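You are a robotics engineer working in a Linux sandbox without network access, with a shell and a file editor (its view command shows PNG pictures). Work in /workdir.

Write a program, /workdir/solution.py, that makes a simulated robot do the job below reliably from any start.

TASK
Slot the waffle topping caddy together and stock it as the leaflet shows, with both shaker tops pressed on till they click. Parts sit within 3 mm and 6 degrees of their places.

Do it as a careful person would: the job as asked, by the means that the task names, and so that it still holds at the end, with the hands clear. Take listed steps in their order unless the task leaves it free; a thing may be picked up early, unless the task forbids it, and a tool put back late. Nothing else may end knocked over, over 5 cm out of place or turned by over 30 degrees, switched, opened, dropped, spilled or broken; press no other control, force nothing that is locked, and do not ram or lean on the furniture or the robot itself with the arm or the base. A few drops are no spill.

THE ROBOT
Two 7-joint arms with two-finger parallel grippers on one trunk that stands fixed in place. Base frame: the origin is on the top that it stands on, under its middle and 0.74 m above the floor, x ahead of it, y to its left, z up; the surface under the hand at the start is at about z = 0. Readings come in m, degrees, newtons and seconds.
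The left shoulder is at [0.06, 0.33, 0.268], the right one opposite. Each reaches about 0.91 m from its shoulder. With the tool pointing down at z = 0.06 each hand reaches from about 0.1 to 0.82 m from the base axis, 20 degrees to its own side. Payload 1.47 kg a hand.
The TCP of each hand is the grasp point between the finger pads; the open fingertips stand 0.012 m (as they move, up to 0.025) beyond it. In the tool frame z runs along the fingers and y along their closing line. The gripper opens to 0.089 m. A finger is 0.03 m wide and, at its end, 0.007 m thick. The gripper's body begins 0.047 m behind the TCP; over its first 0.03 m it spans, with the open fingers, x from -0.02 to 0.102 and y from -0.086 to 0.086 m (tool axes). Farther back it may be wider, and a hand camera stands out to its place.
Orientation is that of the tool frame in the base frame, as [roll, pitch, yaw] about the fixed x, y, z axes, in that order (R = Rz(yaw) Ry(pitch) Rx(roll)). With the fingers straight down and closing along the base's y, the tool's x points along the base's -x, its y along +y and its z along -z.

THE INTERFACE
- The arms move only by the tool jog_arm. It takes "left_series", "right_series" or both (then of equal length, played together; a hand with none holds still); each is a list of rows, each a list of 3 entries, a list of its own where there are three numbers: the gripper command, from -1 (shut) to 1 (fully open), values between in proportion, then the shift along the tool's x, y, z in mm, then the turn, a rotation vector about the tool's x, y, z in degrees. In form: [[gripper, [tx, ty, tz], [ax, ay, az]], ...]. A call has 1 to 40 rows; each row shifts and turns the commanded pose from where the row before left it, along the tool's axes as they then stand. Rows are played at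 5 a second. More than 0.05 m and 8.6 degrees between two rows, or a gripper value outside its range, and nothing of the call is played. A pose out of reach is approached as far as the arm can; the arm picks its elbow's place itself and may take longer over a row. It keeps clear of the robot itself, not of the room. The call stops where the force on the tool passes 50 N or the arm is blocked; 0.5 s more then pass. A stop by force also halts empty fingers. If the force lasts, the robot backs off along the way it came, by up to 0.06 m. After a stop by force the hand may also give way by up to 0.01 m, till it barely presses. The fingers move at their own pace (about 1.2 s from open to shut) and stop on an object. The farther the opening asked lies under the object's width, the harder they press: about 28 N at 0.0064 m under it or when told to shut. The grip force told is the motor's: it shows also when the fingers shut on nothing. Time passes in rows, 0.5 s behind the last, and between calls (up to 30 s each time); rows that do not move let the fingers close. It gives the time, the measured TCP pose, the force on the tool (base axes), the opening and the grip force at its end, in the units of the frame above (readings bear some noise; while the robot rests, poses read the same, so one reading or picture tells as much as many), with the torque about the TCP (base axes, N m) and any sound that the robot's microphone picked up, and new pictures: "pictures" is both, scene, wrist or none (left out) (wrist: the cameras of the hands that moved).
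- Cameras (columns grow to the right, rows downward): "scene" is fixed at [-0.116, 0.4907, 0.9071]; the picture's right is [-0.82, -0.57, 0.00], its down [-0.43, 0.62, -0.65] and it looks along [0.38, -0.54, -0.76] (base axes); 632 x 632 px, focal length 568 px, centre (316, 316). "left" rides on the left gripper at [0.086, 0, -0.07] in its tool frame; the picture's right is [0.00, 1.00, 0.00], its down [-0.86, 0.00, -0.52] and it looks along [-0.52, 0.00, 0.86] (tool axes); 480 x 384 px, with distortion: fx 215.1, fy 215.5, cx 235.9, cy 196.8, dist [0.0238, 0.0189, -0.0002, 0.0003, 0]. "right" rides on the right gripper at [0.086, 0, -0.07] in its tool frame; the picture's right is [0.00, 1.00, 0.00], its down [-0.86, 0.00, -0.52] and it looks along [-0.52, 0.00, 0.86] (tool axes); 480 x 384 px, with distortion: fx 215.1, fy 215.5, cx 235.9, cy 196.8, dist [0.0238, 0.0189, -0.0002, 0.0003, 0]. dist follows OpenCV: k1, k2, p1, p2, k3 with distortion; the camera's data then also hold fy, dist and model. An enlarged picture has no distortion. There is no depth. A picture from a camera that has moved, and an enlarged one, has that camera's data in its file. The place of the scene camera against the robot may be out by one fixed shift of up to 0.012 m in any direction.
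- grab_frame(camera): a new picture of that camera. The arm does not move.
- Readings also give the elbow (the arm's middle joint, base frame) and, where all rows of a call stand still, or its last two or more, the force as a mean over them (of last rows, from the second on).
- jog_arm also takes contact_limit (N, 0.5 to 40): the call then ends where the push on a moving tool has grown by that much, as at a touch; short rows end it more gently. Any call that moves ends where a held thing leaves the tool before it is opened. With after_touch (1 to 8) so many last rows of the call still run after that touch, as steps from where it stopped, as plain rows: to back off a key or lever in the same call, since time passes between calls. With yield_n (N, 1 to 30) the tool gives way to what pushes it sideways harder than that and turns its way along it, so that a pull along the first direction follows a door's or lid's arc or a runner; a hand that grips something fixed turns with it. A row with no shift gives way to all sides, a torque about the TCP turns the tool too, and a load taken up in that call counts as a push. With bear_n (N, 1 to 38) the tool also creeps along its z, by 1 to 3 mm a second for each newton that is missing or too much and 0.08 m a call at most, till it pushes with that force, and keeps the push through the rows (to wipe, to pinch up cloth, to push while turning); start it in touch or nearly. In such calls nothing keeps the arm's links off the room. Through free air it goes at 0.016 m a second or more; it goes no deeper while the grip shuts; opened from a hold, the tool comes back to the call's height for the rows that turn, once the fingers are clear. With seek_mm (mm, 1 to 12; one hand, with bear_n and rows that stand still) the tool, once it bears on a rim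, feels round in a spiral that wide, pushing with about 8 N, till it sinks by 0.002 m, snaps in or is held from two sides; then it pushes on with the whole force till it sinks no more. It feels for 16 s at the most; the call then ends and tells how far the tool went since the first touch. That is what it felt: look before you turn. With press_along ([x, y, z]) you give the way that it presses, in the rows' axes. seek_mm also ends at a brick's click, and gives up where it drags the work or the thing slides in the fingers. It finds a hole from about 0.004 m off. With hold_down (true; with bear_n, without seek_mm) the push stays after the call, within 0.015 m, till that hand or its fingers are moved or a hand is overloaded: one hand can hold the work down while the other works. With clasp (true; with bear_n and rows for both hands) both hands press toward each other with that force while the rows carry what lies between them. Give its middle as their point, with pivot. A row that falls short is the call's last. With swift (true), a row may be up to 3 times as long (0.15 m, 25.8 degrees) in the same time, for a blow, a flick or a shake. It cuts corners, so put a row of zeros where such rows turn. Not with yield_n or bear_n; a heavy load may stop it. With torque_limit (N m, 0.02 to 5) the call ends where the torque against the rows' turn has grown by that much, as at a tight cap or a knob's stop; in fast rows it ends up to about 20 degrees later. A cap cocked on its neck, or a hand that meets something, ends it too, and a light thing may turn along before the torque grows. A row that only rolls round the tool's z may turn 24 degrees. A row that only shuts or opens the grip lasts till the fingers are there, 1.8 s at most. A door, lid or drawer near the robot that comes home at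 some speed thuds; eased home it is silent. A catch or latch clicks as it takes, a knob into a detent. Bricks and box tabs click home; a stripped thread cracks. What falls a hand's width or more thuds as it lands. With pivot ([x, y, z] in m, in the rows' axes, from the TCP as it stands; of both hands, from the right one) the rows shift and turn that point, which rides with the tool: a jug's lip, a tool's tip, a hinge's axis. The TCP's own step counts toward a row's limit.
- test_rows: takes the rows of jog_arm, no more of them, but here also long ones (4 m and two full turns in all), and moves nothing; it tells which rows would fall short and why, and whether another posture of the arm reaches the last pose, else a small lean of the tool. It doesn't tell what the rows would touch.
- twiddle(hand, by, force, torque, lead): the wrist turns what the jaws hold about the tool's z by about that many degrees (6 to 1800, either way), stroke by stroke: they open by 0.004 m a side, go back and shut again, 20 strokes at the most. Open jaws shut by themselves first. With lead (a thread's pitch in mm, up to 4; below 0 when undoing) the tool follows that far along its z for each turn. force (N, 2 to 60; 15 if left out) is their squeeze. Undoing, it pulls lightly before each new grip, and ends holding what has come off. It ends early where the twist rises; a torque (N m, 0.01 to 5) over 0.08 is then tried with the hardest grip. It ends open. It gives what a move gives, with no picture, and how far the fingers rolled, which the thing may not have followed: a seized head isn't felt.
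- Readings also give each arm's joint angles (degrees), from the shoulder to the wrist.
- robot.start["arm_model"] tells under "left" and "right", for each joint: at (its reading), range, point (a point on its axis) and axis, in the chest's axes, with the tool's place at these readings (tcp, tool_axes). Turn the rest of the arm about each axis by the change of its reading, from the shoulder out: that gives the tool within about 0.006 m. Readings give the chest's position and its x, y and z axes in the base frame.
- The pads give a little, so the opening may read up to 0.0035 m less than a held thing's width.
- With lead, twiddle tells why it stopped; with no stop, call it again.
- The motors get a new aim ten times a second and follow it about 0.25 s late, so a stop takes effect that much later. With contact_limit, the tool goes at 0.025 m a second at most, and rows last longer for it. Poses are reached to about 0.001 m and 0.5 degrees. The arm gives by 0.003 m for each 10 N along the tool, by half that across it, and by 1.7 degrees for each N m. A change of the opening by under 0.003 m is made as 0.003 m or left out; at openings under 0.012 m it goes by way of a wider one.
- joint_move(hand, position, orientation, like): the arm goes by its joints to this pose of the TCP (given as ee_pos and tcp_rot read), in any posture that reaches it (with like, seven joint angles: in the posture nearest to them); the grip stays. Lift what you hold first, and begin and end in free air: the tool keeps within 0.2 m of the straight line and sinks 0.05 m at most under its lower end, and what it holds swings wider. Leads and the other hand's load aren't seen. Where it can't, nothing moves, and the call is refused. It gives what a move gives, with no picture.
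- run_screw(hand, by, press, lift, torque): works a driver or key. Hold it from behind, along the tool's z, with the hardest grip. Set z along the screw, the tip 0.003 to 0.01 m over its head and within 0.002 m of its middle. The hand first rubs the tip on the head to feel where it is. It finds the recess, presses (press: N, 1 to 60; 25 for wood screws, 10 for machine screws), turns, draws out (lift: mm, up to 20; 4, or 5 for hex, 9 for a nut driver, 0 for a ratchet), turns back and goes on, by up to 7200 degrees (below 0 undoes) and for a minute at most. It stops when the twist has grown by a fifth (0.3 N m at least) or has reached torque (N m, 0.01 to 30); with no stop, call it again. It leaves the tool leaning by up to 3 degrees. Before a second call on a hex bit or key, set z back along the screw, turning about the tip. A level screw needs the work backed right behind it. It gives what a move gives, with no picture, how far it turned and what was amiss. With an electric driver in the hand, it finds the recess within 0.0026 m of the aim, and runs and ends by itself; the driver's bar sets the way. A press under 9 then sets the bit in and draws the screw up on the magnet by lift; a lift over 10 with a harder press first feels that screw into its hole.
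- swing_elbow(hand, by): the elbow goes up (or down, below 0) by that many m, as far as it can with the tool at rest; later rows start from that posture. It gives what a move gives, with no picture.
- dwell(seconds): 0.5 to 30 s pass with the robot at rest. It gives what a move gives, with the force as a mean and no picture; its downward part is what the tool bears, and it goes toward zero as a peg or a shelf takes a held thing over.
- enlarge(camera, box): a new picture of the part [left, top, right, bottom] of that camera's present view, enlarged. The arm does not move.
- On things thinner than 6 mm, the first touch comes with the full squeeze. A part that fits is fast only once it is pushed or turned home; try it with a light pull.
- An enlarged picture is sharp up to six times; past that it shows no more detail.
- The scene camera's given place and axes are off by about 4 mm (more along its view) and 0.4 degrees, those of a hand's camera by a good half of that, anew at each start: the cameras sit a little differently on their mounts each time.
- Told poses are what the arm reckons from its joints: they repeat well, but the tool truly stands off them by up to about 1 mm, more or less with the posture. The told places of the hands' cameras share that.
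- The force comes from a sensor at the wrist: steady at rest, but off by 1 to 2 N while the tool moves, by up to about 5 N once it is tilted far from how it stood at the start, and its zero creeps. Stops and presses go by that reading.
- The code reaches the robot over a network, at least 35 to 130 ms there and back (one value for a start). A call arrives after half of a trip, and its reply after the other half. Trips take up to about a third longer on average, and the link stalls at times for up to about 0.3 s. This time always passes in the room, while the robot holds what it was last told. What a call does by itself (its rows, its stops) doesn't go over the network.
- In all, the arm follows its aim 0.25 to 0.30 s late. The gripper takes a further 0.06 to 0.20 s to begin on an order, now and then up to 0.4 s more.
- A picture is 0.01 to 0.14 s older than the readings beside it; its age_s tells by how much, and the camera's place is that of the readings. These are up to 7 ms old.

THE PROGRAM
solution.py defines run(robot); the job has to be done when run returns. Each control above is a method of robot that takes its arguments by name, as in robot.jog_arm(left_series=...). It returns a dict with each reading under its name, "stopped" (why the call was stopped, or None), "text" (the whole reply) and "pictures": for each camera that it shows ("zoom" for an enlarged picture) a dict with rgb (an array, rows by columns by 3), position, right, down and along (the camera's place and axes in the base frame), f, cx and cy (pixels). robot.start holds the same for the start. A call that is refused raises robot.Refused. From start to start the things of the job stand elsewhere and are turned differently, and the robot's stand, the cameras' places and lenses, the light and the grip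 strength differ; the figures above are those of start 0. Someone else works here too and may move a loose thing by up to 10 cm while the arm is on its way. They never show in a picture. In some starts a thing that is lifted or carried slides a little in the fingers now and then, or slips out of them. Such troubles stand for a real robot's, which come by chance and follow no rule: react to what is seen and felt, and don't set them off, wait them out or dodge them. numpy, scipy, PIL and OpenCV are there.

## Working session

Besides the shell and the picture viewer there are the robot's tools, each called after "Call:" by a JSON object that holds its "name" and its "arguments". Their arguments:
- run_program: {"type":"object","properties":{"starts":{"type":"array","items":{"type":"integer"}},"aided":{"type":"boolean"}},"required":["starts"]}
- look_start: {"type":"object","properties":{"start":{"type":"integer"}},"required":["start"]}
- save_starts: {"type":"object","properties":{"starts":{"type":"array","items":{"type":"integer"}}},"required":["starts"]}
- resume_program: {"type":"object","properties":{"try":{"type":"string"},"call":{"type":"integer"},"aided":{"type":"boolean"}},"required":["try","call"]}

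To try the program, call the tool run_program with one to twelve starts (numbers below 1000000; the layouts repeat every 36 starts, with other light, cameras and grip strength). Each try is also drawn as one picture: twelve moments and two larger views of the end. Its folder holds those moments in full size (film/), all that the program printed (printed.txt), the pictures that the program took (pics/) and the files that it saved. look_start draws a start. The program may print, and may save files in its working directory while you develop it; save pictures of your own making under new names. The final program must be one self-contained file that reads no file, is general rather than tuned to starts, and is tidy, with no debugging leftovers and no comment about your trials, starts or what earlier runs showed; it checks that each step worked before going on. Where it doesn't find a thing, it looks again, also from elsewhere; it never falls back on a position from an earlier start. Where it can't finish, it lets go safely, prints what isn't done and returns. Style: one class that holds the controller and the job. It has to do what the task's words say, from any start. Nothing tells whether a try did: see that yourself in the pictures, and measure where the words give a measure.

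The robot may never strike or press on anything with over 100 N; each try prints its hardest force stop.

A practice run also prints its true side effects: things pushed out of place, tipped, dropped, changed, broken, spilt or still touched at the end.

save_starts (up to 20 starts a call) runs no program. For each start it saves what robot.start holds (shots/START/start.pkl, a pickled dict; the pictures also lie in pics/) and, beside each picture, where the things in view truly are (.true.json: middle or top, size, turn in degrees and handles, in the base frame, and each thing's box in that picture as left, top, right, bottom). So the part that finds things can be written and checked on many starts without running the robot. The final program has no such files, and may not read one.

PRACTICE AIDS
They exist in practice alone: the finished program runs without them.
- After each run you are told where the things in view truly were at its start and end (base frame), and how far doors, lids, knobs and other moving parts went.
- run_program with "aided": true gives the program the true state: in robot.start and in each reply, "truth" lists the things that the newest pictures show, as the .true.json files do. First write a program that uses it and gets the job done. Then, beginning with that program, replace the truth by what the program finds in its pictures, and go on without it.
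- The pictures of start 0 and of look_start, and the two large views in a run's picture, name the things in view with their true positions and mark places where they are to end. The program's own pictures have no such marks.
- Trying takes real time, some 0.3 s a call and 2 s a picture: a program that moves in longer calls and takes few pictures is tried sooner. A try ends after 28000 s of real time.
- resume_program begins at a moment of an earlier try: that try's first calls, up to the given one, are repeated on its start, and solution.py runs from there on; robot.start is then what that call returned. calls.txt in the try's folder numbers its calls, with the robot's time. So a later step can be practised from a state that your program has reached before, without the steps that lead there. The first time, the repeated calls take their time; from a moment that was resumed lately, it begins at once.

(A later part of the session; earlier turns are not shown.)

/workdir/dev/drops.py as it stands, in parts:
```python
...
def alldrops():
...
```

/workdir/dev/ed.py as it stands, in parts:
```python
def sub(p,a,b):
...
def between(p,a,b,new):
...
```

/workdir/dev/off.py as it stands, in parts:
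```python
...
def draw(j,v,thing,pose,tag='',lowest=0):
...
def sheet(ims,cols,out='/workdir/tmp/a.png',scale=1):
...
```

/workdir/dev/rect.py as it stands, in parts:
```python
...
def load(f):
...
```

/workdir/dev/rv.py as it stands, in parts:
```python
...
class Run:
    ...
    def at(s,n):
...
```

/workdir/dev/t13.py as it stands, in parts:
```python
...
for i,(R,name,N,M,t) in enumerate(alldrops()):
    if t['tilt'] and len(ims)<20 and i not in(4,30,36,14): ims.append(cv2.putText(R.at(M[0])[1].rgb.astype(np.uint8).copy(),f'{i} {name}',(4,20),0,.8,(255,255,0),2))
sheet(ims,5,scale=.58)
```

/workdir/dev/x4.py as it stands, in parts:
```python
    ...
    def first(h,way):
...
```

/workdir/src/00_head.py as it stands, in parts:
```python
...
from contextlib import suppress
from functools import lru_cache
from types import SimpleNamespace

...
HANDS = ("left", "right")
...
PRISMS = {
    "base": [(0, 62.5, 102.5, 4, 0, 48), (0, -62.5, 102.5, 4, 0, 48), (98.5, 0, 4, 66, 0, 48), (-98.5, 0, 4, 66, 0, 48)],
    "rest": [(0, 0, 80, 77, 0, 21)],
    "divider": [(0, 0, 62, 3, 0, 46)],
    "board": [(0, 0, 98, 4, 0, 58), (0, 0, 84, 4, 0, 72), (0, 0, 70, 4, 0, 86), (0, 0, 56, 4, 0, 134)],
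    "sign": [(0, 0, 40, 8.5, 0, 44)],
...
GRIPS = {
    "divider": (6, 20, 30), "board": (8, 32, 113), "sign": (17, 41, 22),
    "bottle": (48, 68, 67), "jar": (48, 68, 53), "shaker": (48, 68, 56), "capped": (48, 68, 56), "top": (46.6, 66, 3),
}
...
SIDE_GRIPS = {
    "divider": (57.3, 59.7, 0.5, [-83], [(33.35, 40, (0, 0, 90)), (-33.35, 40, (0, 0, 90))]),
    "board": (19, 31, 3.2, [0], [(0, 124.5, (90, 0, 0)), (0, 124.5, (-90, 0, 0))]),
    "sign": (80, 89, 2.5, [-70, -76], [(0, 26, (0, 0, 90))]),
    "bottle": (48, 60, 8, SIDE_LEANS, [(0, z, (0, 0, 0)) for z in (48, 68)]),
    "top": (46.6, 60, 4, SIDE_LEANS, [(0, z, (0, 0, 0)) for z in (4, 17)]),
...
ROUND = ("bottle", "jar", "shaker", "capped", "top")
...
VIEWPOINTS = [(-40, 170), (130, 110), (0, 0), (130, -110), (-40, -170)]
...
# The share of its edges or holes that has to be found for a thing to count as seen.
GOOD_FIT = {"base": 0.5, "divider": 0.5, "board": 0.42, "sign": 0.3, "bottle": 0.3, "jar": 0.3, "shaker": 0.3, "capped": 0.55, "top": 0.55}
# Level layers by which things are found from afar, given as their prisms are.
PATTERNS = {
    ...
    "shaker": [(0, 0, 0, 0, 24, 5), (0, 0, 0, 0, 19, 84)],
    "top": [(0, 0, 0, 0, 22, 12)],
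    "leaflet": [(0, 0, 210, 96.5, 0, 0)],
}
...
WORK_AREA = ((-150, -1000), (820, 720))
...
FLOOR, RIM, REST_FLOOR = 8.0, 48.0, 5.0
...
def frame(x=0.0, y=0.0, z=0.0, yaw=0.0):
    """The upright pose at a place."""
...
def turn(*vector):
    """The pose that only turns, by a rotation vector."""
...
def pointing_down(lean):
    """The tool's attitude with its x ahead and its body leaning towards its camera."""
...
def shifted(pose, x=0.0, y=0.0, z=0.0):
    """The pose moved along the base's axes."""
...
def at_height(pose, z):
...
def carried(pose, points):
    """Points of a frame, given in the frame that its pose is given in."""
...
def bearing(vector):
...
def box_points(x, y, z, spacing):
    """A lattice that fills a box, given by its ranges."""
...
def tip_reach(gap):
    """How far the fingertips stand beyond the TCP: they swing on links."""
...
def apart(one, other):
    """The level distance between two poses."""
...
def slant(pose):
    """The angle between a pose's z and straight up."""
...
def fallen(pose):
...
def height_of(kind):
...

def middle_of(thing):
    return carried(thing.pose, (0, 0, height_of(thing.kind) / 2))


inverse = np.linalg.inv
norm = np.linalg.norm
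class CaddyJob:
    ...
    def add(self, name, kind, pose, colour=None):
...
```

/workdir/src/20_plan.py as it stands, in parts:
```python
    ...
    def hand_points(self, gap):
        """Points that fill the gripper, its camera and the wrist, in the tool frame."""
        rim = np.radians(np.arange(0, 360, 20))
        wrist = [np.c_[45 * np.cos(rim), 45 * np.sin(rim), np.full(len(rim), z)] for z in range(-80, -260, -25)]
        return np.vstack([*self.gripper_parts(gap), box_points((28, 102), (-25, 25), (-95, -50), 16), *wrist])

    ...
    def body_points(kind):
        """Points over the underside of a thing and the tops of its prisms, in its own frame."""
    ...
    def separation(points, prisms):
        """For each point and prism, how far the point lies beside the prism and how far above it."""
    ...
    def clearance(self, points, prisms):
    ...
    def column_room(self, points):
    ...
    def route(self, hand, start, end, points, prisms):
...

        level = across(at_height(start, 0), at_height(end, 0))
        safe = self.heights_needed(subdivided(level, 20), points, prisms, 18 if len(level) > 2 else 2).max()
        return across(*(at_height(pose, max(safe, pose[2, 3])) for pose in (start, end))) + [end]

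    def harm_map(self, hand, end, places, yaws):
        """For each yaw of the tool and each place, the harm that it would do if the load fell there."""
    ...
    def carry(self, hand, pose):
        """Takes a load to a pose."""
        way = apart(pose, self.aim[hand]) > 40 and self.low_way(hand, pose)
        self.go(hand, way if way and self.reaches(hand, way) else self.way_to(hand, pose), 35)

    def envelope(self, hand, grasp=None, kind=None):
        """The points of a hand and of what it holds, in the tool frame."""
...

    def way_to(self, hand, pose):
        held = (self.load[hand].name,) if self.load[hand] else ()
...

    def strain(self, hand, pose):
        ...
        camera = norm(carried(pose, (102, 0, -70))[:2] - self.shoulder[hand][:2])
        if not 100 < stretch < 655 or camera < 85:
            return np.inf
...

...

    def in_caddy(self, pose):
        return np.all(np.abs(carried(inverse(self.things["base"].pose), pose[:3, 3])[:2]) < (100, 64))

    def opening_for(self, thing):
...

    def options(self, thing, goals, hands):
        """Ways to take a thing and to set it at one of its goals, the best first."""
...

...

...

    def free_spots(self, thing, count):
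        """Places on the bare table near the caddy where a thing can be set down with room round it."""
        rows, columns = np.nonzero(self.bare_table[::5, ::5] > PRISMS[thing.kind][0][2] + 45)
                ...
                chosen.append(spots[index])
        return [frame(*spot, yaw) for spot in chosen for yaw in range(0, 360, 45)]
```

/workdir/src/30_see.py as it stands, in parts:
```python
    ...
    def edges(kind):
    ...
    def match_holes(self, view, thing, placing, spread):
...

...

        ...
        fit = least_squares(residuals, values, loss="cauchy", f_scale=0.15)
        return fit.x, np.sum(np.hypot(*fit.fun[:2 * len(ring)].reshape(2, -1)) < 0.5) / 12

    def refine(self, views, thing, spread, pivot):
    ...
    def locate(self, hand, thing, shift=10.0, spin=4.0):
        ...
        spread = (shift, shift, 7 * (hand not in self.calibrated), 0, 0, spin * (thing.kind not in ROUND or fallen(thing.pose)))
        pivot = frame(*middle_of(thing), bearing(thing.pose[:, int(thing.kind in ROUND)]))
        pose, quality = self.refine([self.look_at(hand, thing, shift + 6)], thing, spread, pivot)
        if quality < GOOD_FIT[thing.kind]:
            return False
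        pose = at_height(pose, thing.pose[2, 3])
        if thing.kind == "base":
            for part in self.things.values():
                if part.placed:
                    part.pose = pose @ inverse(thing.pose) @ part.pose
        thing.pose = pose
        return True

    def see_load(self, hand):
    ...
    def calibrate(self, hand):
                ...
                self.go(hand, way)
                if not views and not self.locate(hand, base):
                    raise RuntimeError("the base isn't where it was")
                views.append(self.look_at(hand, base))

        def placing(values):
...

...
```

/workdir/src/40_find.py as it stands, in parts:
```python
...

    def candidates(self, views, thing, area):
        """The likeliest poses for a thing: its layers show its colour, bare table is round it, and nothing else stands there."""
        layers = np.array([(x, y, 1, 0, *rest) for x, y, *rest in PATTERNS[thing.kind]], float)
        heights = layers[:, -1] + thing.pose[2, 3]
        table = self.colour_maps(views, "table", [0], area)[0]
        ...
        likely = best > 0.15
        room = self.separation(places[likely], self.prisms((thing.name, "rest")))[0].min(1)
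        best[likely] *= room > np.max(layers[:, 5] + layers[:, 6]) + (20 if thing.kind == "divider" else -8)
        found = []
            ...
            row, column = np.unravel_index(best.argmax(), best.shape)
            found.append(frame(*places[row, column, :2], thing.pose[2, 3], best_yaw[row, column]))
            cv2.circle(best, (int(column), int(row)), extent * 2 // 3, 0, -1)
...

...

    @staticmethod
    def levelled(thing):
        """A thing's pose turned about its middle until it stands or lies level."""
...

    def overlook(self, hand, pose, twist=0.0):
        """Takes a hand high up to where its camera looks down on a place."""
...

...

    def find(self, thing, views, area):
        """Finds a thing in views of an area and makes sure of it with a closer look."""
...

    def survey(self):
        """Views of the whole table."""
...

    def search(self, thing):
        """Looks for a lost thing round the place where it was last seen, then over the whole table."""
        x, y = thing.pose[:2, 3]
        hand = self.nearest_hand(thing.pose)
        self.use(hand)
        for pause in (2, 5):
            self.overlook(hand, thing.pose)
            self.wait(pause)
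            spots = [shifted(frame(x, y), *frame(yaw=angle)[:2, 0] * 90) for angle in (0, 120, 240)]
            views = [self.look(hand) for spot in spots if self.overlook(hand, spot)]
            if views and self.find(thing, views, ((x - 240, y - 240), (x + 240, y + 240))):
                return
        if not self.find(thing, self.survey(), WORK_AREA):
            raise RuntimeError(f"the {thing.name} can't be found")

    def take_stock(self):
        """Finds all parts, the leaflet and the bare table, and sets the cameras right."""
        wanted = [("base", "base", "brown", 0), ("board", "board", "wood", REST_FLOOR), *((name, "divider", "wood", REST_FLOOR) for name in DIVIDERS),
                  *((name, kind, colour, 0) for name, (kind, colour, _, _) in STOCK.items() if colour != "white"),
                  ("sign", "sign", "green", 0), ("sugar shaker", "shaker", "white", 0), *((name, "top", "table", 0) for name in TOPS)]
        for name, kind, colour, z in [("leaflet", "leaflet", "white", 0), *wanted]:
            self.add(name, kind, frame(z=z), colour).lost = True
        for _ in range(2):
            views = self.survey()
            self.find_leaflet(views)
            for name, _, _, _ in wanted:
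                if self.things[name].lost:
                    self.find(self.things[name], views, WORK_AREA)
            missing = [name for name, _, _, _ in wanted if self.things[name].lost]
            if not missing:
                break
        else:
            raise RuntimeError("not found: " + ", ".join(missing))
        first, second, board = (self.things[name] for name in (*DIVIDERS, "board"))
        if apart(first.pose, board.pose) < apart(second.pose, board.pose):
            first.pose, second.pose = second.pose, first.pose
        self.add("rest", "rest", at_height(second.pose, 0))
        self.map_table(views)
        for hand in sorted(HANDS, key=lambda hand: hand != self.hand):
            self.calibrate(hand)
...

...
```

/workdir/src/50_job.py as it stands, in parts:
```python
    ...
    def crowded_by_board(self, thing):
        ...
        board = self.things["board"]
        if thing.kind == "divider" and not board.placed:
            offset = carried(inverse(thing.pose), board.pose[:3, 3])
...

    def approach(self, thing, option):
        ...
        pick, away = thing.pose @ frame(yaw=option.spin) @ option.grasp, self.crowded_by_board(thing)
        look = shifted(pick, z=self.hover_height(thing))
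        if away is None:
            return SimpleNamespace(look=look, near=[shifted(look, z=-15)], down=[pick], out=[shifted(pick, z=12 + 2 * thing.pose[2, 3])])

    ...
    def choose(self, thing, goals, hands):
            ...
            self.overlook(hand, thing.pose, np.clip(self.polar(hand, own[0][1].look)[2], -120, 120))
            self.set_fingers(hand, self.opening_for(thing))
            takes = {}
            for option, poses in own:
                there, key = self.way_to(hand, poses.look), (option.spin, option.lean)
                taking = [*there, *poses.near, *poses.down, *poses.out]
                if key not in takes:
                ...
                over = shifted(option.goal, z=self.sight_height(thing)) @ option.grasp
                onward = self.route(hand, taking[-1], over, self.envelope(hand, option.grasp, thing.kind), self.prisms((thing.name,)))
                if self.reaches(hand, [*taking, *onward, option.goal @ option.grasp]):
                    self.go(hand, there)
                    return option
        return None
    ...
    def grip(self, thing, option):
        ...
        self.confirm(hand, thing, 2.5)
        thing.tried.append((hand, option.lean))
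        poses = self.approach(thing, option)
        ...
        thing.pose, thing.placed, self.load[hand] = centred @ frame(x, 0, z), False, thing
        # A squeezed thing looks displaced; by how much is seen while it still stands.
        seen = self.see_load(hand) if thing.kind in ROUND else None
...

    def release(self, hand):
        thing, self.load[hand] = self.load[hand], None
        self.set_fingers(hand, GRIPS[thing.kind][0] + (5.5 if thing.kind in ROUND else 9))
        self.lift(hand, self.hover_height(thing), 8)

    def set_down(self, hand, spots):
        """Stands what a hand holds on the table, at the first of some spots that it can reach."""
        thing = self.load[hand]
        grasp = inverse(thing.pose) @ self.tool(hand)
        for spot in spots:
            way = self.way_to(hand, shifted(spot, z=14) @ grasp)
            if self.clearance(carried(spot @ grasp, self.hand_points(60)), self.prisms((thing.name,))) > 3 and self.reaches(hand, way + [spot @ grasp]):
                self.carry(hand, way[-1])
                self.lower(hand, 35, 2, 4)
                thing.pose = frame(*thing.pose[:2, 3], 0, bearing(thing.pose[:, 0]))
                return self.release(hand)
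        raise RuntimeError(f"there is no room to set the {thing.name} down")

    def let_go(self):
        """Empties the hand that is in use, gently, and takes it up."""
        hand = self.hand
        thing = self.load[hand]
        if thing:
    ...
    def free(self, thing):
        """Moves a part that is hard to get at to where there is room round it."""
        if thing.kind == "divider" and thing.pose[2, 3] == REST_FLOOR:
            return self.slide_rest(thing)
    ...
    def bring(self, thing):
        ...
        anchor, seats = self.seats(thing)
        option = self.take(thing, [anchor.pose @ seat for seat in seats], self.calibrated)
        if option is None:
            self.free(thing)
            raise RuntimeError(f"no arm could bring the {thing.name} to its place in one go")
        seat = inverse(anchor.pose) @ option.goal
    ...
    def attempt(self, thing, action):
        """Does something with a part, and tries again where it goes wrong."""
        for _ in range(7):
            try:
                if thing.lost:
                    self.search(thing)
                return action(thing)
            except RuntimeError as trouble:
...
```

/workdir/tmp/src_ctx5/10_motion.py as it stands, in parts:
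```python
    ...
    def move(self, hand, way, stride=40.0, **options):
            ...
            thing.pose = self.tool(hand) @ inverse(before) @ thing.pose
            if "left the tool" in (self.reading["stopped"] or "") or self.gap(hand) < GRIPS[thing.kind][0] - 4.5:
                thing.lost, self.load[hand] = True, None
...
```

View /workdir/tmp/a.png

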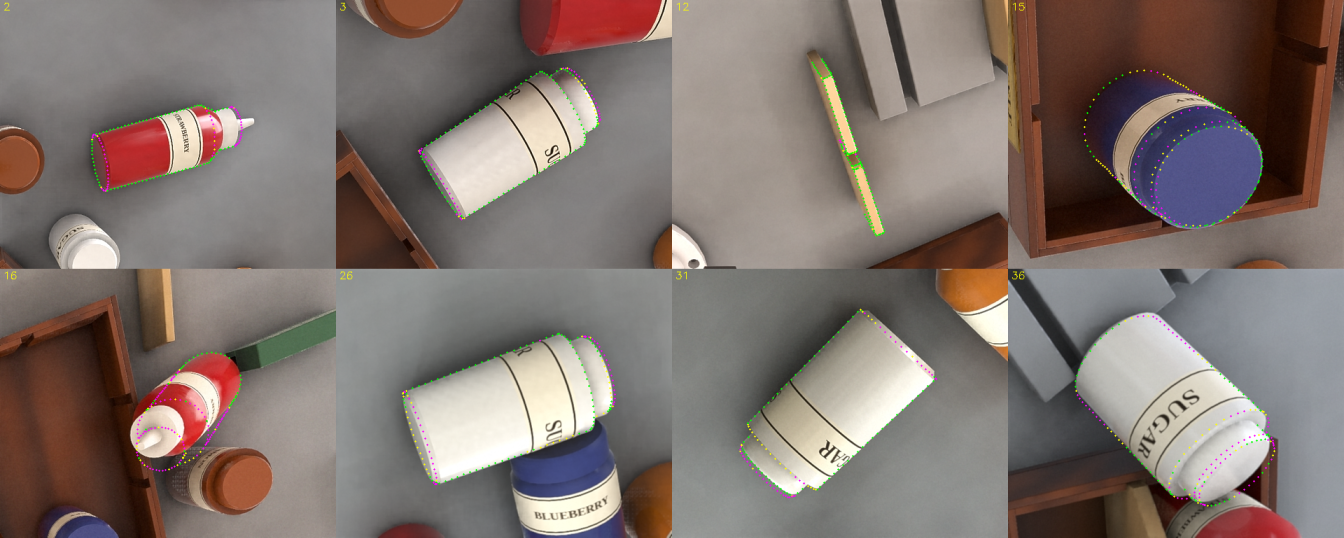

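```bash
cd /workdir && cat > tmp/e.py <<'E'
exec(open('/workdir/dev/ed.py').read())
sub('00_head.py','''"sign": 0.3, "bottle": 0.3, "jar": 0.3, "shaker": 0.3, "capped": 0.55, "top": 0.55}''','''"sign": 0.3, **dict.fromkeys(ROUND, 0.3)}''')
sub('00_head.py','''    "top": [(0, 0, 0, 0, 22, 12)],
''','''    "capped": [(0, 0, 0, 0, 24, 5), (0, 0, 0, 0, 24, 72)],
    "top": [(0, 0, 0, 0, 22, 12)],
''')
sub('00_head.py','''def middle_of(thing):
    return carried(thing.pose, (0, 0, height_of(thing.kind) / 2))
''','''def middle_of(kind, pose):
    return carried(pose, (0, 0, height_of(kind) / 2))


def levelled(kind, pose):
    """A thing's pose turned about its middle until it stands or lies level."""
    up = max([*pose[:3, :3].T, *-pose[:3, :3].T], key=lambda axis: axis[2])
    pivot = frame(*middle_of(kind, pose), bearing(up))
    return pivot @ turn(0, -np.degrees(np.arccos(min(up[2], 1))), 0) @ inverse(pivot) @ pose
''')
sub('30_see.py','frame(*middle_of(thing), bearing','frame(*middle_of(thing.kind, thing.pose), bearing')
sub('30_see.py','''        if quality < GOOD_FIT[thing.kind]:
            return False
        pose = at_height(pose, thing.pose[2, 3])
        if thing.kind == "base":
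            for part in self.things.values():
                if part.placed:
                    part.pose = pose @ inverse(thing.pose) @ part.pose
        thing.pose = pose
        return True
''','''        if quality < GOOD_FIT[thing.kind] * (0.7 if fallen(pose) else 1):
            return False
        self.note(thing, at_height(pose, thing.pose[2, 3]))
        return True
''')
sub('30_see.py','''        return fit.x, np.sum(np.hypot(*fit.fun[:2 * len(ring)].reshape(2, -1)) < 0.5) / 12
''','''        count = np.sum(np.hypot(*fit.fun[:2 * len(ring)].reshape(2, -1)) < 0.5)
        return fit.x, count / 12 * (count >= 7)
''')
open('/workdir/src/00_head.py','a').write('''
    def note(self, thing, pose):
        """Keeps a thing's new pose; the base takes along what has been put into it."""
        for part in self.things.values():
            if part.placed and thing.kind == "base":
                part.pose = pose @ inverse(thing.pose) @ part.pose
        thing.pose = pose
''')
# ---- find
sub('40_find.py','def candidates(self, views, thing, area):','def candidates(self, views, thing, area, foot=0.0):')
sub('40_find.py','"""The likeliest poses for a thing: its layers','"""The likeliest poses for a standing thing: its layers')
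sub('40_find.py','layers[:, -1] + thing.pose[2, 3]','layers[:, -1] + foot')
sub('40_find.py',':2], thing.pose[2, 3], best_yaw',':2], foot, best_yaw')
sub('40_find.py','''        room = self.separation(places[likely], self.prisms((thing.name, "rest")))[0].min(1)
''','''        contents = [part.name for part in self.things.values() if part.placed and thing.kind == "base"]
        room = self.separation(places[likely], self.prisms((thing.name, "rest", *contents)))[0].min(1)
''')
between('40_find.py','    @staticmethod\n    def levelled','    def overlook(','''    def upended(self, kind, pose):
        return pose @ frame(z=self.edges(kind)[:, 0, 2].max()) @ turn(0, 180, 0)

    def grounded(self, kind, pose):
        """A thing's pose brought down or up onto the floor under it, if that is near."""
        points = carried(pose, self.edges(kind)[:, 0])
        lowest = frame(*points[points[:, 2].argmin()])
        in_rest = np.all(np.abs((inverse(self.things["rest"].pose) @ pose)[:2, 3]) < 70) and not fallen(pose)
        drop = lowest[2, 3] - (FLOOR if self.in_caddy(lowest) else REST_FLOOR * in_rest)
        return shifted(pose, z=-drop * (drop < 6))

    def examine(self, views, thing, guesses):
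        """The pose of a thing that fits close views best, starting from guesses, after how well it fits."""
        def refit(spread):
            pose, quality = self.refine(views, trial, spread, frame(*middle_of(thing.kind, trial.pose)))
            trial.pose = pose @ frame(yaw=bearing(-pose[2]) * (thing.kind in ROUND))
            return quality * (1 + pose[2, 2] / 12)

        trial, fits = copy(thing), [(0.0, thing.pose)]
        for trial.pose in guesses if len(views) > 1 else []:
            for spread in ((10, 10, 12, 0, 0, 0), (8,) * 6, (8, 8, 8, 0, 0, 0)):
                refit(spread)
            fits.append((refit((8,) * 6) * self.colour_fit(views, trial), trial.pose))
            trial.pose = levelled(thing.kind, trial.pose)
            fits.append((1.1 * refit((3, 3, 4, 0, 0, 2)) * self.colour_fit(views, trial), trial.pose))
        return max(fits, key=lambda fit: fit[0])

''')
sub('00_head.py','from functools','from copy import copy\nfrom functools')
between('40_find.py','    def find(self','    def survey(','''    def find(self, thing, poses):
        """Looks whether a thing is at one of some poses."""
        last_seen = thing.pose
        for pose in poses:
            self.note(thing, pose)
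            self.use(self.nearest_hand(pose))
            if self.overlook(self.hand, pose) and self.locate(self.hand, thing, 12, 5):
                thing.lost = False
                return True
        self.note(thing, last_seen)
        return False

    def views_round(self, place, reach):
        """Views from all round of what lies within some reach of a place."""
        self.use(self.nearest_hand(frame(*place)))
        over = frame(*place, self.polar(self.hand, frame(*place))[0])
        corners = place + box_points((-reach, reach), (-reach, reach), (0, 0), 999)
        return [self.look(self.hand, corners) for x, y in VIEWPOINTS if self.overlook(self.hand, over @ frame(x, y))]

    def trace(self, thing, guesses):
        """Examines the places of some guesses one after the other, and yields what examine tells of each."""
        while guesses:
            places = np.array([middle_of(thing.kind, pose) for pose in guesses])
            near = norm(places - places[0], axis=1) < 40
            views = self.views_round(places[0], max(height_of(thing.kind) / 2, PRISMS[thing.kind][0][2], 24) + 18)
            yield self.examine(views, thing, list(compress(guesses, near)))
            guesses = list(compress(guesses, ~near))

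''')
sub('00_head.py','from types','from itertools import compress\nfrom types')
between('40_find.py','    def search(self','    def take_stock(','''    def search(self, thing):
        """Looks for a thing that has moved or fallen, round the place where it was last seen and then over the whole table."""
        x, y = thing.pose[:2, 3]
        anchor, seats = self.seats(thing)
        likely = [thing.pose] + [anchor.pose @ seats[0]] * (thing is not anchor and apart(thing.pose, anchor.pose @ seats[0]) < 60)
        fits = [(0.0, thing.pose)]
        for area in (((x - 240, y - 240), (x + 240, y + 240)),) * 2 + (WORK_AREA,):
            self.wait(3)
            views = self.survey() if area is WORK_AREA else self.views_round((x, y, 0), 200)
            guesses = self.candidates(views, thing, area) if views else []
            if thing.kind in ("base", "top"):
                if self.find(thing, guesses + likely):
                    return
                guesses = [self.upended("top", pose) for pose in guesses[:2] if thing.kind == "top"]
            elif views:
                lying = self.fallen_candidates(views, thing, area)
                guesses = lying + [self.upended(thing.kind, pose) for pose in lying] + guesses[:2] + likely
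            for fit in self.trace(thing, guesses):
                fits.append(fit)
                if fit[0] > SURE_FIT:
                    break
            if fits[-1][0] > SURE_FIT:
                break
        score, pose = max(fits, key=lambda fit: fit[0])
        if score < FAIR_FIT:
            raise RuntimeError(f"the {thing.name} can't be found")
        thing.pose, thing.lost = self.grounded(thing.kind, pose), False

    def recover(self, thing):
        """Finds a lost thing, and looks again at the things round it, which it may have pushed."""
        last_seen = thing.pose
        self.search(thing)
        for other in self.things.values():
            near = min(apart(other.pose, pose) for pose in (last_seen, thing.pose)) < 90 + sum(PRISMS[t.kind][0][2] for t in (thing, other))
            if near and other is not thing and other.kind in GOOD_FIT and not other.placed and not self.find(other, [other.pose]):
                with suppress(RuntimeError):
                    self.search(other)

''')
sub('00_head.py','# Level layers by','# How well edges and colours from all round have to fit for a search to end at once, and for it to succeed at all.\nSURE_FIT, FAIR_FIT = 0.26, 0.14\n# Level layers by')
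sub('40_find.py','''        for name, kind, colour, z in [("leaflet", "leaflet", "white", 0), *wanted]:
            self.add(name, kind, frame(z=z), colour).lost = True''','''        for name, kind, colour, _ in [("leaflet", "leaflet", "white", 0), *wanted]:
            self.add(name, kind, frame(), colour).lost = True''')
sub('40_find.py','''            for name, _, _, _ in wanted:
                if self.things[name].lost:
                    self.find(self.things[name], views, WORK_AREA)''','''            for name, _, _, foot in wanted:
                if self.things[name].lost:
                    self.find(self.things[name], self.candidates(views, self.things[name], WORK_AREA, foot))''')
sub('50_job.py','''                if thing.lost:
                    self.search(thing)
                return action''','''                if thing.lost:
                    self.recover(thing)
                return action''')
sub('30_see.py','''                if not views and not self.locate(hand, base):
                    raise RuntimeError("the base isn't where it was")
''','''                if not views and not self.locate(hand, base):
                    self.search(base)
                    return
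''')
# ---- plan
between('20_plan.py','    def envelope(','    def way_to(','''    def envelope(self, hand):
        """The points of a hand and of what it holds, in the tool frame."""
        thing = self.load[hand]
        if thing:
            return self.loaded_points(thing.kind, inverse(thing.pose) @ self.tool(hand), thing.held.width)
        return self.hand_points(self.opening[hand])

    def loaded_points(self, kind, grasp, width):
        return np.vstack([self.hand_points(width), carried(inverse(grasp), self.body_points(kind))])

''')
sub('10_motion.py','GRIPS[thing.kind][0] - 4.5','thing.held.width - 4.5')
sub('20_plan.py','range(-80, -260, -25)','range(-80, -300, -26)')
sub('20_plan.py','''        if not 100 < stretch < 655 or camera < 85:''','''        outward = pose[:2, 2] @ wrist[:2] / norm(wrist[:2])
        if not 100 < stretch < 655 or camera < 85 or outward > 0.55:''')
sub('20_plan.py','''18 if len(level) > 2 else 2).max()
''','''18 if len(level) > 2 else 2).max()
        if min(slant(start), slant(end)) < 140:
            safe = max(safe, 260)
''')
sub('20_plan.py','''way = apart(pose, self.aim[hand]) > 40 and self.low_way''','''way = apart(pose, self.aim[hand]) > 40 and min(slant(pose), slant(self.aim[hand])) > 140 and self.low_way''')
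between('20_plan.py','    @staticmethod\n    def grasp(','    def in_caddy(','')
between('20_plan.py','    def options(','    def free_spots(','''    def grasps(self, thing):
        """The ways to hold a thing: the tool's pose in its frame, its width there and the opening on the way to it."""
        width, _, tips = GRIPS[thing.kind]
        for lean in (0, 10, 20, 30, -10, -20):
            corner = 12 * abs(np.sin(np.radians(lean))) * (thing.kind in ROUND)
            yield frame(z=tips + corner) @ pointing_down(lean) @ frame(z=-tip_reach(width)), width, self.opening_for(thing)
        if fallen(thing.pose):
            width, opening, depth, leans, grips = SIDE_GRIPS[thing.kind]
            for lean, (x, z, spin) in product(leans, grips):
                yield frame(x, 0, z) @ turn(*spin) @ pointing_down(lean) @ frame(z=depth - tip_reach(width)), width, opening

    def options(self, thing, goals, hands):
        """Ways to take a thing and to set it at one of its goals, the best first."""
        beside_board = ("board",) if self.crowded_by_board(thing) is not None else ()
        prisms = self.prisms(without=(thing.name, *beside_board))
        spins = range(0, 360, 15) if thing.kind in ROUND else (0, 180)

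        def crowding(points, least):
            room = min(self.clearance(points, prisms), points[:, 2].min() + 1 + fallen(thing.pose))
            free = self.column_room(points).min()
            return 40 / (room - least + 1) + 20 / (free + 5) if room > least and free > 0 else np.inf

        found = []
        for index, (grasp, width, opening) in enumerate(self.grasps(thing)):
            open_hand, shut_hand = self.hand_points(opening), self.hand_points(width + 5)
            if fallen(thing.pose):
                open_hand = np.vstack([open_hand, open_hand - (0, 0, self.hover_height(thing))])
            picks = [(spin, thing.pose @ frame(yaw=spin) @ grasp) for spin in spins]
            picks = [(spin, pick) for spin, pick in picks if slant(pick) > 125]
            tight = [crowding(carried(goal @ grasp, shut_hand), -1) / 4 for goal in goals if picks]
            ends = [(hand, goal, crowded + self.strain(hand, goal @ grasp)) for hand in hands for goal, crowded in zip(goals, tight)]
            for spin, pick in picks:
                cost = crowding(carried(pick, open_hand), -3 if self.in_caddy(thing.pose) else 1) + (180 - slant(pick)) / (3 if beside_board else 6)
                starts = {hand: cost + self.strain(hand, pick) + 0.4 * (hand != self.hand) + thing.tried.count((hand, index)) ** 2 for hand in hands}
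                found += [SimpleNamespace(cost=starts[hand] + end, hand=hand, spin=spin, index=index, grasp=grasp, width=width, opening=opening, goal=goal)
                          for hand, goal, end in ends if np.isfinite(starts[hand] + end)]
        return sorted(found, key=lambda option: option.cost)

''')
sub('20_plan.py','''"""Places on the bare table near the caddy where a thing can be set down with room round it."""''','''"""Poses on the bare table near the caddy in which a thing has room round it; one that is upside down comes to lie."""''')
sub('20_plan.py','''        return [frame(*spot, yaw) for spot''','''        attitude = frame(-height_of(thing.kind) / 2, 0, GRIPS[thing.kind][0] / 2) @ turn(0, 90, 0) if slant(thing.pose) > 135 else frame()
        return [frame(*spot, yaw) @ attitude for spot''')
# ---- job
sub('50_job.py','if thing.kind == "divider" and not board.placed:','if thing.kind == "divider" and not (board.placed or fallen(board.pose) or fallen(thing.pose)):')
sub('50_job.py','''        look = shifted(pick, z=self.hover_height(thing))
        if away is None:''','''        if fallen(thing.pose):
            look = pick @ frame(z=-self.hover_height(thing))
            return SimpleNamespace(look=look, near=[look @ frame(z=15)], down=[pick], out=[look])
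        look = shifted(pick, z=self.hover_height(thing))
        if away is None:''')
sub('50_job.py','''            self.set_fingers(hand, self.opening_for(thing))
            takes = {}
            for option, poses in own:
                there, key = self.way_to(hand, poses.look), (option.spin, option.lean)''','''            takes = {}
            for option, poses in own:
                self.opening[hand] = option.opening
                there, key = self.way_to(hand, poses.look), (option.spin, option.index)''')
sub('50_job.py','self.envelope(hand, option.grasp, thing.kind)','self.loaded_points(thing.kind, option.grasp, option.width)')
sub('50_job.py','''                    self.go(hand, there)
''','''                    self.set_fingers(hand, option.opening)
                    self.go(hand, there)
''')
between('50_job.py','        thing.tried.append(','        # A squeezed','''        thing.tried.append((hand, option.index))
        poses = self.approach(thing, option)
        self.go(hand, [*poses.near[:-1], shifted(poses.near[-1], z=4)], 15)
        self.settle(hand, poses.near[-1], np.array([0, 0, tip_reach(option.opening)]), min((option.opening - option.width) / 8, 0.8))
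        self.move(hand, poses.down, 2 if fallen(thing.pose) else 5, contact_limit=5)
        if norm(self.tool(hand)[:3, 3] - poses.down[-1][:3, 3]) > (2 if self.reading["stopped"] else 3):
            self.move(hand, poses.near[::-1], 8)
            thing.lost = fallen(thing.pose)
            raise RuntimeError(f"the {hand} hand can't get to the {thing.name}")
        self.set_fingers(hand, 0)
        if abs(self.gap(hand) - option.width + 1) > 3.2:
            thing.lost = True
            raise RuntimeError(f"the {hand} hand missed the {thing.name}")
        x, _, z = (inverse(self.tool(hand)) @ thing.pose - inverse(option.grasp))[:3, 3]
        thing.pose = self.tool(hand) @ frame(x, 0, z) @ inverse(option.grasp)
        thing.placed, thing.held, self.load[hand] = False, option, thing
''')
between('50_job.py','    def release(','    def let_go(','''    def release(self, hand):
        """Opens a hand a little and takes it off its load, backwards first if one finger is under the load."""
        thing, self.load[hand] = self.load[hand], None
        self.set_fingers(hand, min(thing.held.width + (5.5 if thing.kind in ROUND else 9), thing.held.opening))
        back = self.aim[hand] @ frame(z=-25 * (abs(self.aim[hand][2, 1]) > 0.5))
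        self.go(hand, [back, shifted(back, z=self.hover_height(thing))], 8)

    def set_down(self, hand, spots):
        """Puts what a hand holds on the table, at the first of some spots that it can reach."""
        thing = self.load[hand]
        grasp = inverse(thing.pose) @ self.tool(hand)
        for spot in spots:
            way = self.way_to(hand, shifted(spot, z=14) @ grasp)
            room = self.clearance(carried(spot @ grasp, self.hand_points(thing.held.opening)), self.prisms((thing.name,)))
            if (room > 3 or len(spots) == 1) and self.reaches(hand, way + [spot @ grasp]):
                self.carry(hand, way[-1])
                self.lower(hand, 30, 1, 4)
                thing.pose = spot
                return self.release(hand)
        raise RuntimeError(f"there is no room to set the {thing.name} down")

''')
sub('50_job.py','''"""Moves a part that is hard to get at to where there is room round it."""
        if thing.kind == "divider" and thing.pose[2, 3] == REST_FLOOR:''','''"""Stands a part that has fallen or is hard to get at where there is room round it."""
        if thing.kind == "divider" and abs(thing.pose[2, 3] - REST_FLOOR) < 1 and not fallen(thing.pose):''')
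sub('50_job.py','''        option = self.take(thing, [anchor.pose @ seat for seat in seats], self.calibrated)
        if option is None:
            self.free(thing)
            raise RuntimeError(f"no arm could bring the {thing.name} to its place in one go")''','''        option = not fallen(thing.pose) and self.take(thing, [anchor.pose @ seat for seat in seats], self.calibrated)
        if not option:
            self.free(thing)
            raise RuntimeError(f"the {thing.name} couldn't be brought to its place in one go")''')
sub('50_job.py','for _ in range(7):','for _ in range(10):')
E
python tmp/e.py
cat > dev/t14.py <<'E'
exec(open('/workdir/dev/drops.py').read())
import time
ims=[]; known={}; sel=[int(a) for a in sys.argv[1:]]
if os.path.exists('/workdir/tmp/known.pkl'): known=pickle.load(open('/workdir/tmp/known.pkl','rb'))
def scene(R,name,N,M):
    j,_=R.at(N[0]); V=[R.at(n)[1] for n in N]; W=[R.at(n)[1] for n in M]; th=j.things[name]
    for h in HANDS: j.things[h+' arm'].colour='white'
    for o in list(j.things.values()):
        if o.kind[0]=='x':
            if (R.d,o.name) in known: o.kind,o.pose=known[R.d,o.name]
            else: del j.things[o.name]
    T=np.zeros((431,243),np.uint8); T[5:425,38:215]=1; j.bare_table=4*cv2.distanceTransform(T,cv2.DIST_L2,5)
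    return j,V,W,th
for i,(R,name,N,M,t) in enumerate(alldrops() if 't14' in sys.argv[0] else []):
    if sel and i not in sel: continue
    j,V,W,th=scene(R,name,N,M)
    if th.kind=='top' and not t['tilt']: continue
    x,y=th.pose[:2,3]; area=((x-240,y-240),(x+240,y+240)); t0=time.time()
    S=j.candidates(V,th,area)[:2]
    if th.kind=='top': G=[j.upended('top',p) for p in S]
    else: P=j.fallen_candidates(V,th,area); G=P+[j.upended(th.kind,p) for p in P]+S
    c=np.array(t['centre'])*1000
    def d(p): return f"{np.round(middle_of(th.kind,p)-c).astype(int)} t{slant(p):.0f}"
    near=[norm(middle_of(th.kind,g)-c)<40 for g in G]
    s,p=j.examine(W,th,list(compress(G,near))); th.pose=p=j.grounded(th.kind,p); th.lost=False; known[R.d,name]=(th.kind,p); t1=time.time()
    O=j.options(th,j.free_spots(th,3),HANDS)
    print(i,name[:12],'tilt',t['tilt'],''.join('+-'[1-int(n)] for n in near),d(p),f'{s:.2f} {t1-t0:.0f}s |',len(O),O and (round(float(O[0].cost),1),O[0].index,round(180-slant(p@frame(yaw=O[0].spin)@O[0].grasp)),round(180-slant(O[0].goal@O[0].grasp))),f'{time.time()-t1:.0f}s',flush=True)
    ims.append(draw(j,W[0],th,p,f'{i}'))
if ims: pickle.dump(known,open('/workdir/tmp/known.pkl','wb')); sheet(ims[:12],4,scale=.7)
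E
time python dev/t14.py
```

```text
Traceback (most recent call last):
  File "/workdir/dev/t14.py", line 25, in <module>
    s,p=j.examine(W,th,list(compress(G,near))); th.pose=p=j.grounded(th.kind,p); th.lost=False; known[R.d,name]=(th.kind,p); t1=time.time()
        ~~~~~~~~~^^^^^^^^^^^^^^^^^^^^^^^^^^^^^
  File "/workdir/tmp/built.py", line 1169, in examine
    trial, fits = copy(thing), [(0.0, thing.pose)]
                  ~~~~^^^^^^^
TypeError: 'module' object is not callable. Did you mean: 'copy.copy(...)'?

real	0m3.169s
user	0m3.850s
sys	0m0.324s
```

```bash
cd /workdir && sed -i 's/^import copy$/import copy as _copy/; s/\bcopy\.deepcopy/_copy.deepcopy/g' dev/rv.py dev/x5.py && sed -i 's/^from itertools import compress/from itertools import compress, product/' src/00_head.py && time python dev/t14.py
```

```text
0 board tilt 90 ++++++-- [-2  0  0] t90 0.48 9s | 32 (13.8, 7, 0, 90) 0s
1 blueberry ja tilt 0 +++++++ [-2  2  0] t0 0.39 8s | 5238 (2.6, 0, 0, 0) 0s
2 strawberry b tilt 90 ++++++-- [-1  2  0] t90 0.46 7s | 174 (5.0, 15, 5, 85) 0s
3 sugar shaker tilt 90 ++++++++ [-1  0  0] t90 0.46 8s | 41 (6.6, 19, 5, 85) 0s
4 cinnamon sha tilt 90 +++++++- [-1  1  0] t90 0.39 8s | 0 [] 0s
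5 second shake tilt 180 +- [-1  0  0] t180 0.37 1s | 83 (9.6, 18, 15, 75) 0s
6 sign tilt 0 +++++++- [-1  1  0] t0 0.31 7s | 336 (4.9, 0, 0, 0) 0s
7 first divide tilt 0 +++++++- [0 0 0] t0 0.60 7s | 172 (6.5, 2, 20, 20) 0s
8 second divid tilt 0 ++++++-- [0 0 0] t0 0.69 8s | 302 (3.4, 0, 0, 0) 0s
9 board tilt 90 ++++++-- [0 0 1] t90 0.52 9s | 0 [] 0s
11 sign tilt 0 +++++++- [0 0 0] t0 0.31 7s | 0 [] 0s
12 first divide tilt 0 +++++- [0 0 0] t0 0.74 6s | 295 (9.5, 2, 20, 20) 0s
13 second divid tilt 0 +++++- [1 0 0] t0 0.70 7s | 311 (4.5, 0, 0, 0) 0s
14 board tilt 90 ++++++-- [1 0 0] t90 0.58 8s | 2 (14.5, 6, 0, 90) 0s
15 blueberry ja tilt 0 ++-++- [ 0 -1  0] t0 0.32 5s | 5768 (3.3, 0, 0, 0) 0s
16 strawberry b tilt 46 ++++++ [3 4 6] t38 0.17 6s | 3329 (8.0, 3, 18, 30) 0s
17 sprinkles ja tilt 0 +-+-+ [0 0 0] t0 0.38 4s | 6320 (2.5, 0, 0, 0) 0s
18 second divid tilt 0 +++++- [ 0 -1  0] t0 0.68 6s | 286 (4.7, 1, 10, 10) 0s
19 board tilt 86 ++++-- [1 0 1] t85 0.52 7s | 38 (20.6, 6, 10, 90) 0s
20 blueberry ja tilt 90 ++++ [0 1 0] t90 0.31 5s | 805 (5.4, 20, 5, 85) 0s
21 strawberry b tilt 99 ++++++ [-1  0  0] t101 0.39 7s | 275 (6.6, 15, 16, 85) 0s
22 second divid tilt 17 ++++-- [ 0 -2  1] t17 0.46 6s | 343 (4.5, 4, 10, 10) 0s
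23 board tilt 93 ++++-- [ 0 -1  0] t93 0.39 7s | 8 (8.4, 7, 7, 90) 0s
24 blueberry ja tilt 90 +++++- [1 1 0] t90 0.30 5s | 142 (8.5, 17, 15, 75) 0s
25 sprinkles ja tilt 0 +-++-++ [1 0 0] t0 0.37 6s | 5716 (2.4, 0, 0, 0) 0s
26 sugar shaker tilt 90 ++++++-+ [1 0 0] t90 0.42 8s | 0 [] 0s
27 cinnamon sha tilt 0 +++++++- [ 0 -1  0] t0 0.37 7s | 5510 (2.8, 0, 0, 0) 0s
28 blueberry ja tilt 0 +++++ [0 0 0] t0 0.47 6s | 5883 (2.9, 0, 0, 0) 0s
29 strawberry b tilt 90 ++++- [1 1 2] t88 0.41 5s | 334 (4.7, 15, 3, 85) 0s
30 caramel bott tilt 90 ++++- [1 0 2] t89 0.28 6s | 0 [] 0s
31 sugar shaker tilt 90 +++++++ [0 0 0] t90 0.40 8s | 59 (9.2, 19, 5, 85) 0s
32 sign tilt 0 +++++- [1 1 0] t0 0.30 6s | 191 (6.0, 1, 10, 10) 0s
33 first shaker tilt 180 +- [-1  0  0] t180 0.53 1s | 402 (9.0, 18, 15, 75) 0s
35 sign tilt 90 +++- [-1  0  0] t90 0.41 5s | 33 (10.6, 7, 14, 76) 0s
36 sugar shaker tilt 39 ++++++++ [ 0  1 -2] t36 0.36 9s | 751 (9.8, 3, 17, 30) 1s
37 cinnamon sha tilt 90 ++++-- [ 0 -1  0] t90 0.35 6s | 0 [] 0s
39 sign tilt 0 +++++++- [ 2 -2  1] t5 0.25 9s | 384 (5.0, 0, 5, 0) 0s
real	4m12.663s
user	5m40.271s
sys	0m7.980s
```

```bash
cd /workdir && cat > tmp/q.py <<'E'
exec(open('/workdir/dev/t14.py').read())
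for i,(R,name,N,M,t) in enumerate(alldrops()):
    if i in(4,9,11,26,30,37,14,23):
        j,V,W,th=scene(R,name,N,M); v=V[len(V)//2]; c=j.pixels(v,carried(inverse(v.told),np.array(t['centre'])*1000)).astype(int)
        im=np.pad(v.rgb.astype(np.uint8),((100,100),(100,100),(0,0)))[c[1]:c[1]+200,c[0]:c[0]+200]
        ims.append(cv2.putText(cv2.resize(im,None,fx=1.8,fy=1.8),f'{i} {name}',(4,20),0,.6,(255,255,0),2))
sheet(ims,4)
E
python tmp/q.py
```

```text
Traceback (most recent call last):
  File "/workdir/tmp/q.py", line 6, in <module>
    ims.append(cv2.putText(cv2.resize(im,None,fx=1.8,fy=1.8),f'{i} {name}',(4,20),0,.6,(255,255,0),2))
                           ~~~~~~~~~~^^^^^^^^^^^^^^^^^^^^^^^
cv2.error: OpenCV(4.12.0) /io/opencv/modules/imgproc/src/resize.cpp:4208: error: (-215:Assertion failed) !ssize.empty() in function 'resize'
```

View /workdir/tmp/a.png

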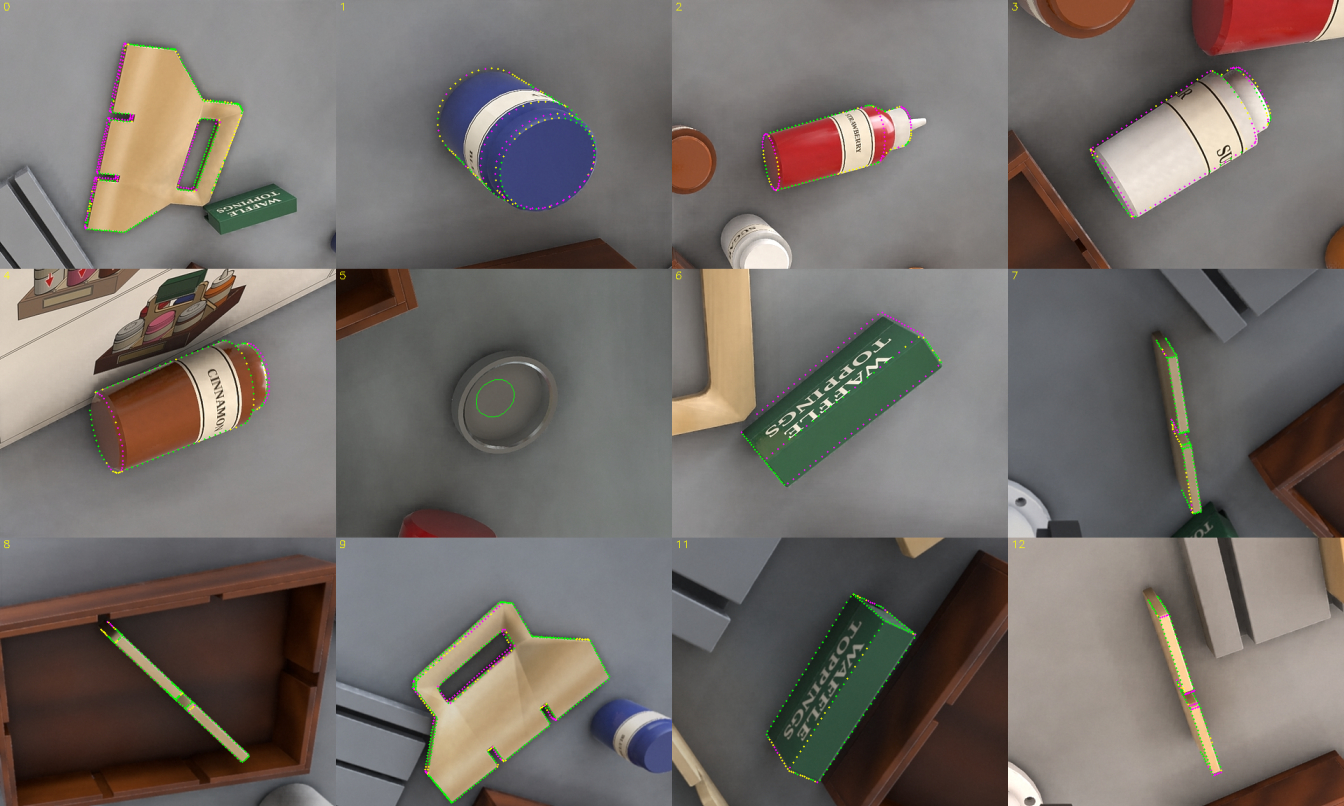

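```bash
cd /workdir && cat > tmp/q.py <<'E'
exec(open('/workdir/dev/t14.py').read())
for i,(R,name,N,M,t) in enumerate(alldrops()):
    if i in(9,26,30,37,14,23):
        j,V,W,th=scene(R,name,N,M); v=V[len(V)//2]; c=j.pixels(v,carried(inverse(v.told),np.array(t['centre'])*1000)).astype(int)
        im=v.rgb.astype(np.uint8).copy(); cv2.circle(im,tuple(c.tolist()),5,(0,255,0))
        ims.append(cv2.putText(im,f'{i} {name}',(4,20),0,.6,(255,255,0),2)); print(i,t['centre'],known[R.d,name][1][:3,2])
sheet(ims,3)
E
python tmp/q.py
```

```text
9 [0.487, 0.251, 0.017] [0.59 0.81 0.01]
14 [0.577, 0.382, 0.004] [ 0.79 -0.62  0.  ]
23 [0.441, 0.387, 0.014] [ 0.92  0.39 -0.05]
26 [0.243, -0.143, 0.024] [ 0.96  0.27 -0.  ]
30 [0.3, -0.1, 0.024] [-0.76  0.65  0.03]
37 [0.159, -0.277, 0.024] [-0.93  0.37  0.  ]
```

View /workdir/tmp/a.png

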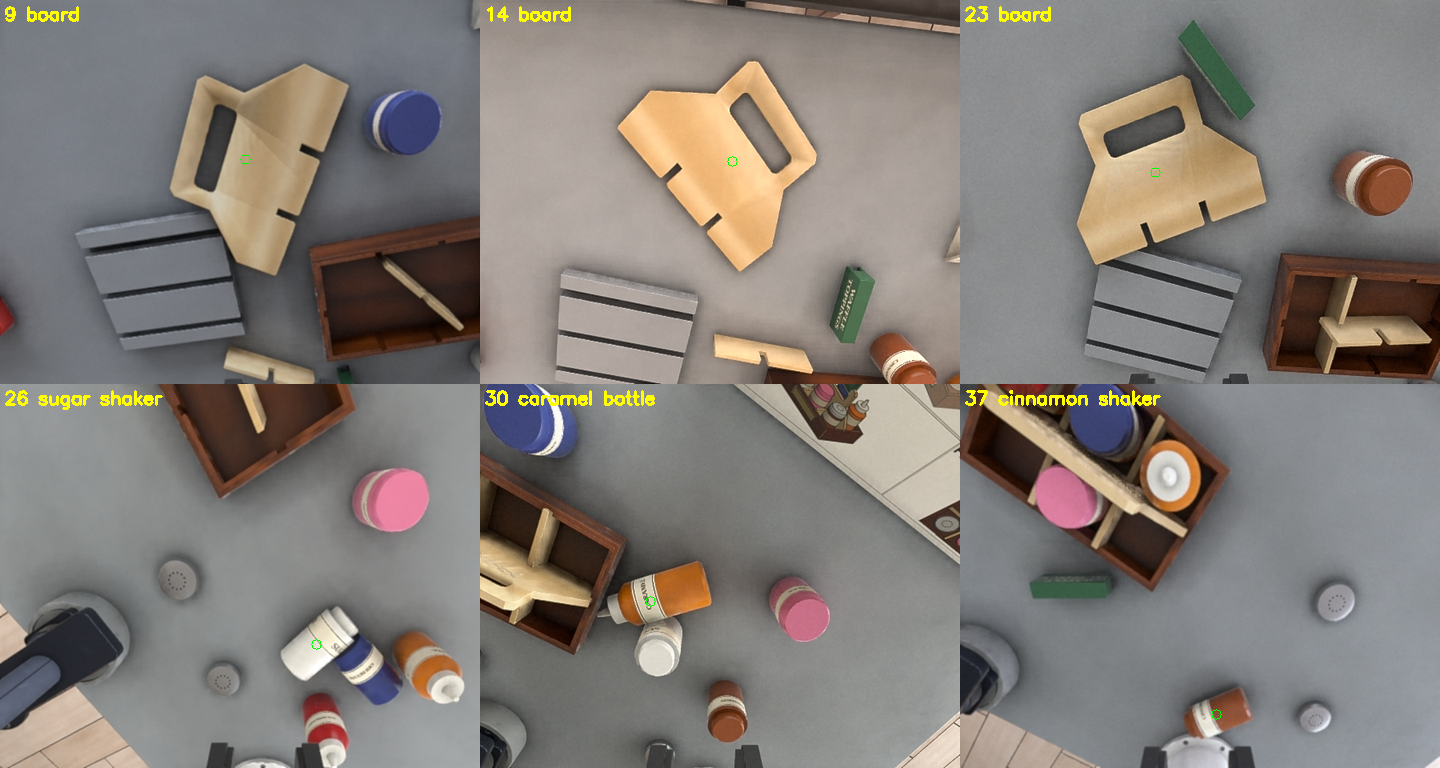

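```bash
cd /workdir && cat > tmp/q.py <<'E'
exec(open('/workdir/dev/t14.py').read())
for i,(R,name,N,M,t) in enumerate(alldrops()):
    if i in(9,14,23,26,30):
        j,V,W,th=scene(R,name,N,M); th.pose=known[R.d,name][1]; th.lost=False
        print(i,[len(j.options(th,j.free_spots(th,n),HANDS)) for n in(3,6,10)],[s[:2,3] for s in j.free_spots(th,6)[::8]])
        if i==9:
          for g,w,o in list(j.grasps(th))[6:]:
            for s in(0,180):
                p=th.pose@frame(yaw=s)@g; P=carried(p,j.hand_points(o))
                print(round(slant(p)),[j.strain(h,p) for h in HANDS],[(n,round(j.clearance(P,j.prisms([m for m in j.things if m!=n])))) for n in j.things if n!=name and not j.things[n].lost and j.clearance(P,j.prisms([m for m in j.things if m!=n]))<10])
E
python tmp/q.py
```

```text
9 [0, 12, 12] [array([ 310., -480.]), array([ 210., -560.]), array([ 390., -580.]), array([150., 540.]), array([ 510., -600.]), array([ 290., -660.])]
172 [np.float64(0.543468169273624), inf] []
8 [np.float64(6.584803704694104), inf] [('rest', -42)]
8 [np.float64(5.455901153388743), inf] [('rest', -9)]
172 [np.float64(1.7060661343037389), inf] []
14 [2, 2, 2] [array([ 310., -420.]), array([ 190., -120.]), array([ 430., -480.]), array([ 270., -540.]), array([ 550., -520.]), array([ 150., -580.])]
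23 [8, 8, 8] [array([510., 540.]), array([ 390., -500.]), array([ 270., -560.]), array([ 510., -540.]), array([ 150., -580.]), array([ 410., -620.])]
26 [0, 0, 0] [array([570., 200.]), array([430.,  80.]), array([250., -60.]), array([130., 120.]), array([ 430., -120.]), array([650., 300.])]
30 [0, 0, 0] [array([ 390., -120.]), array([450., 280.]), array([590.,  80.]), array([570., 240.]), array([470.,  40.]), array([430., 420.])]
```

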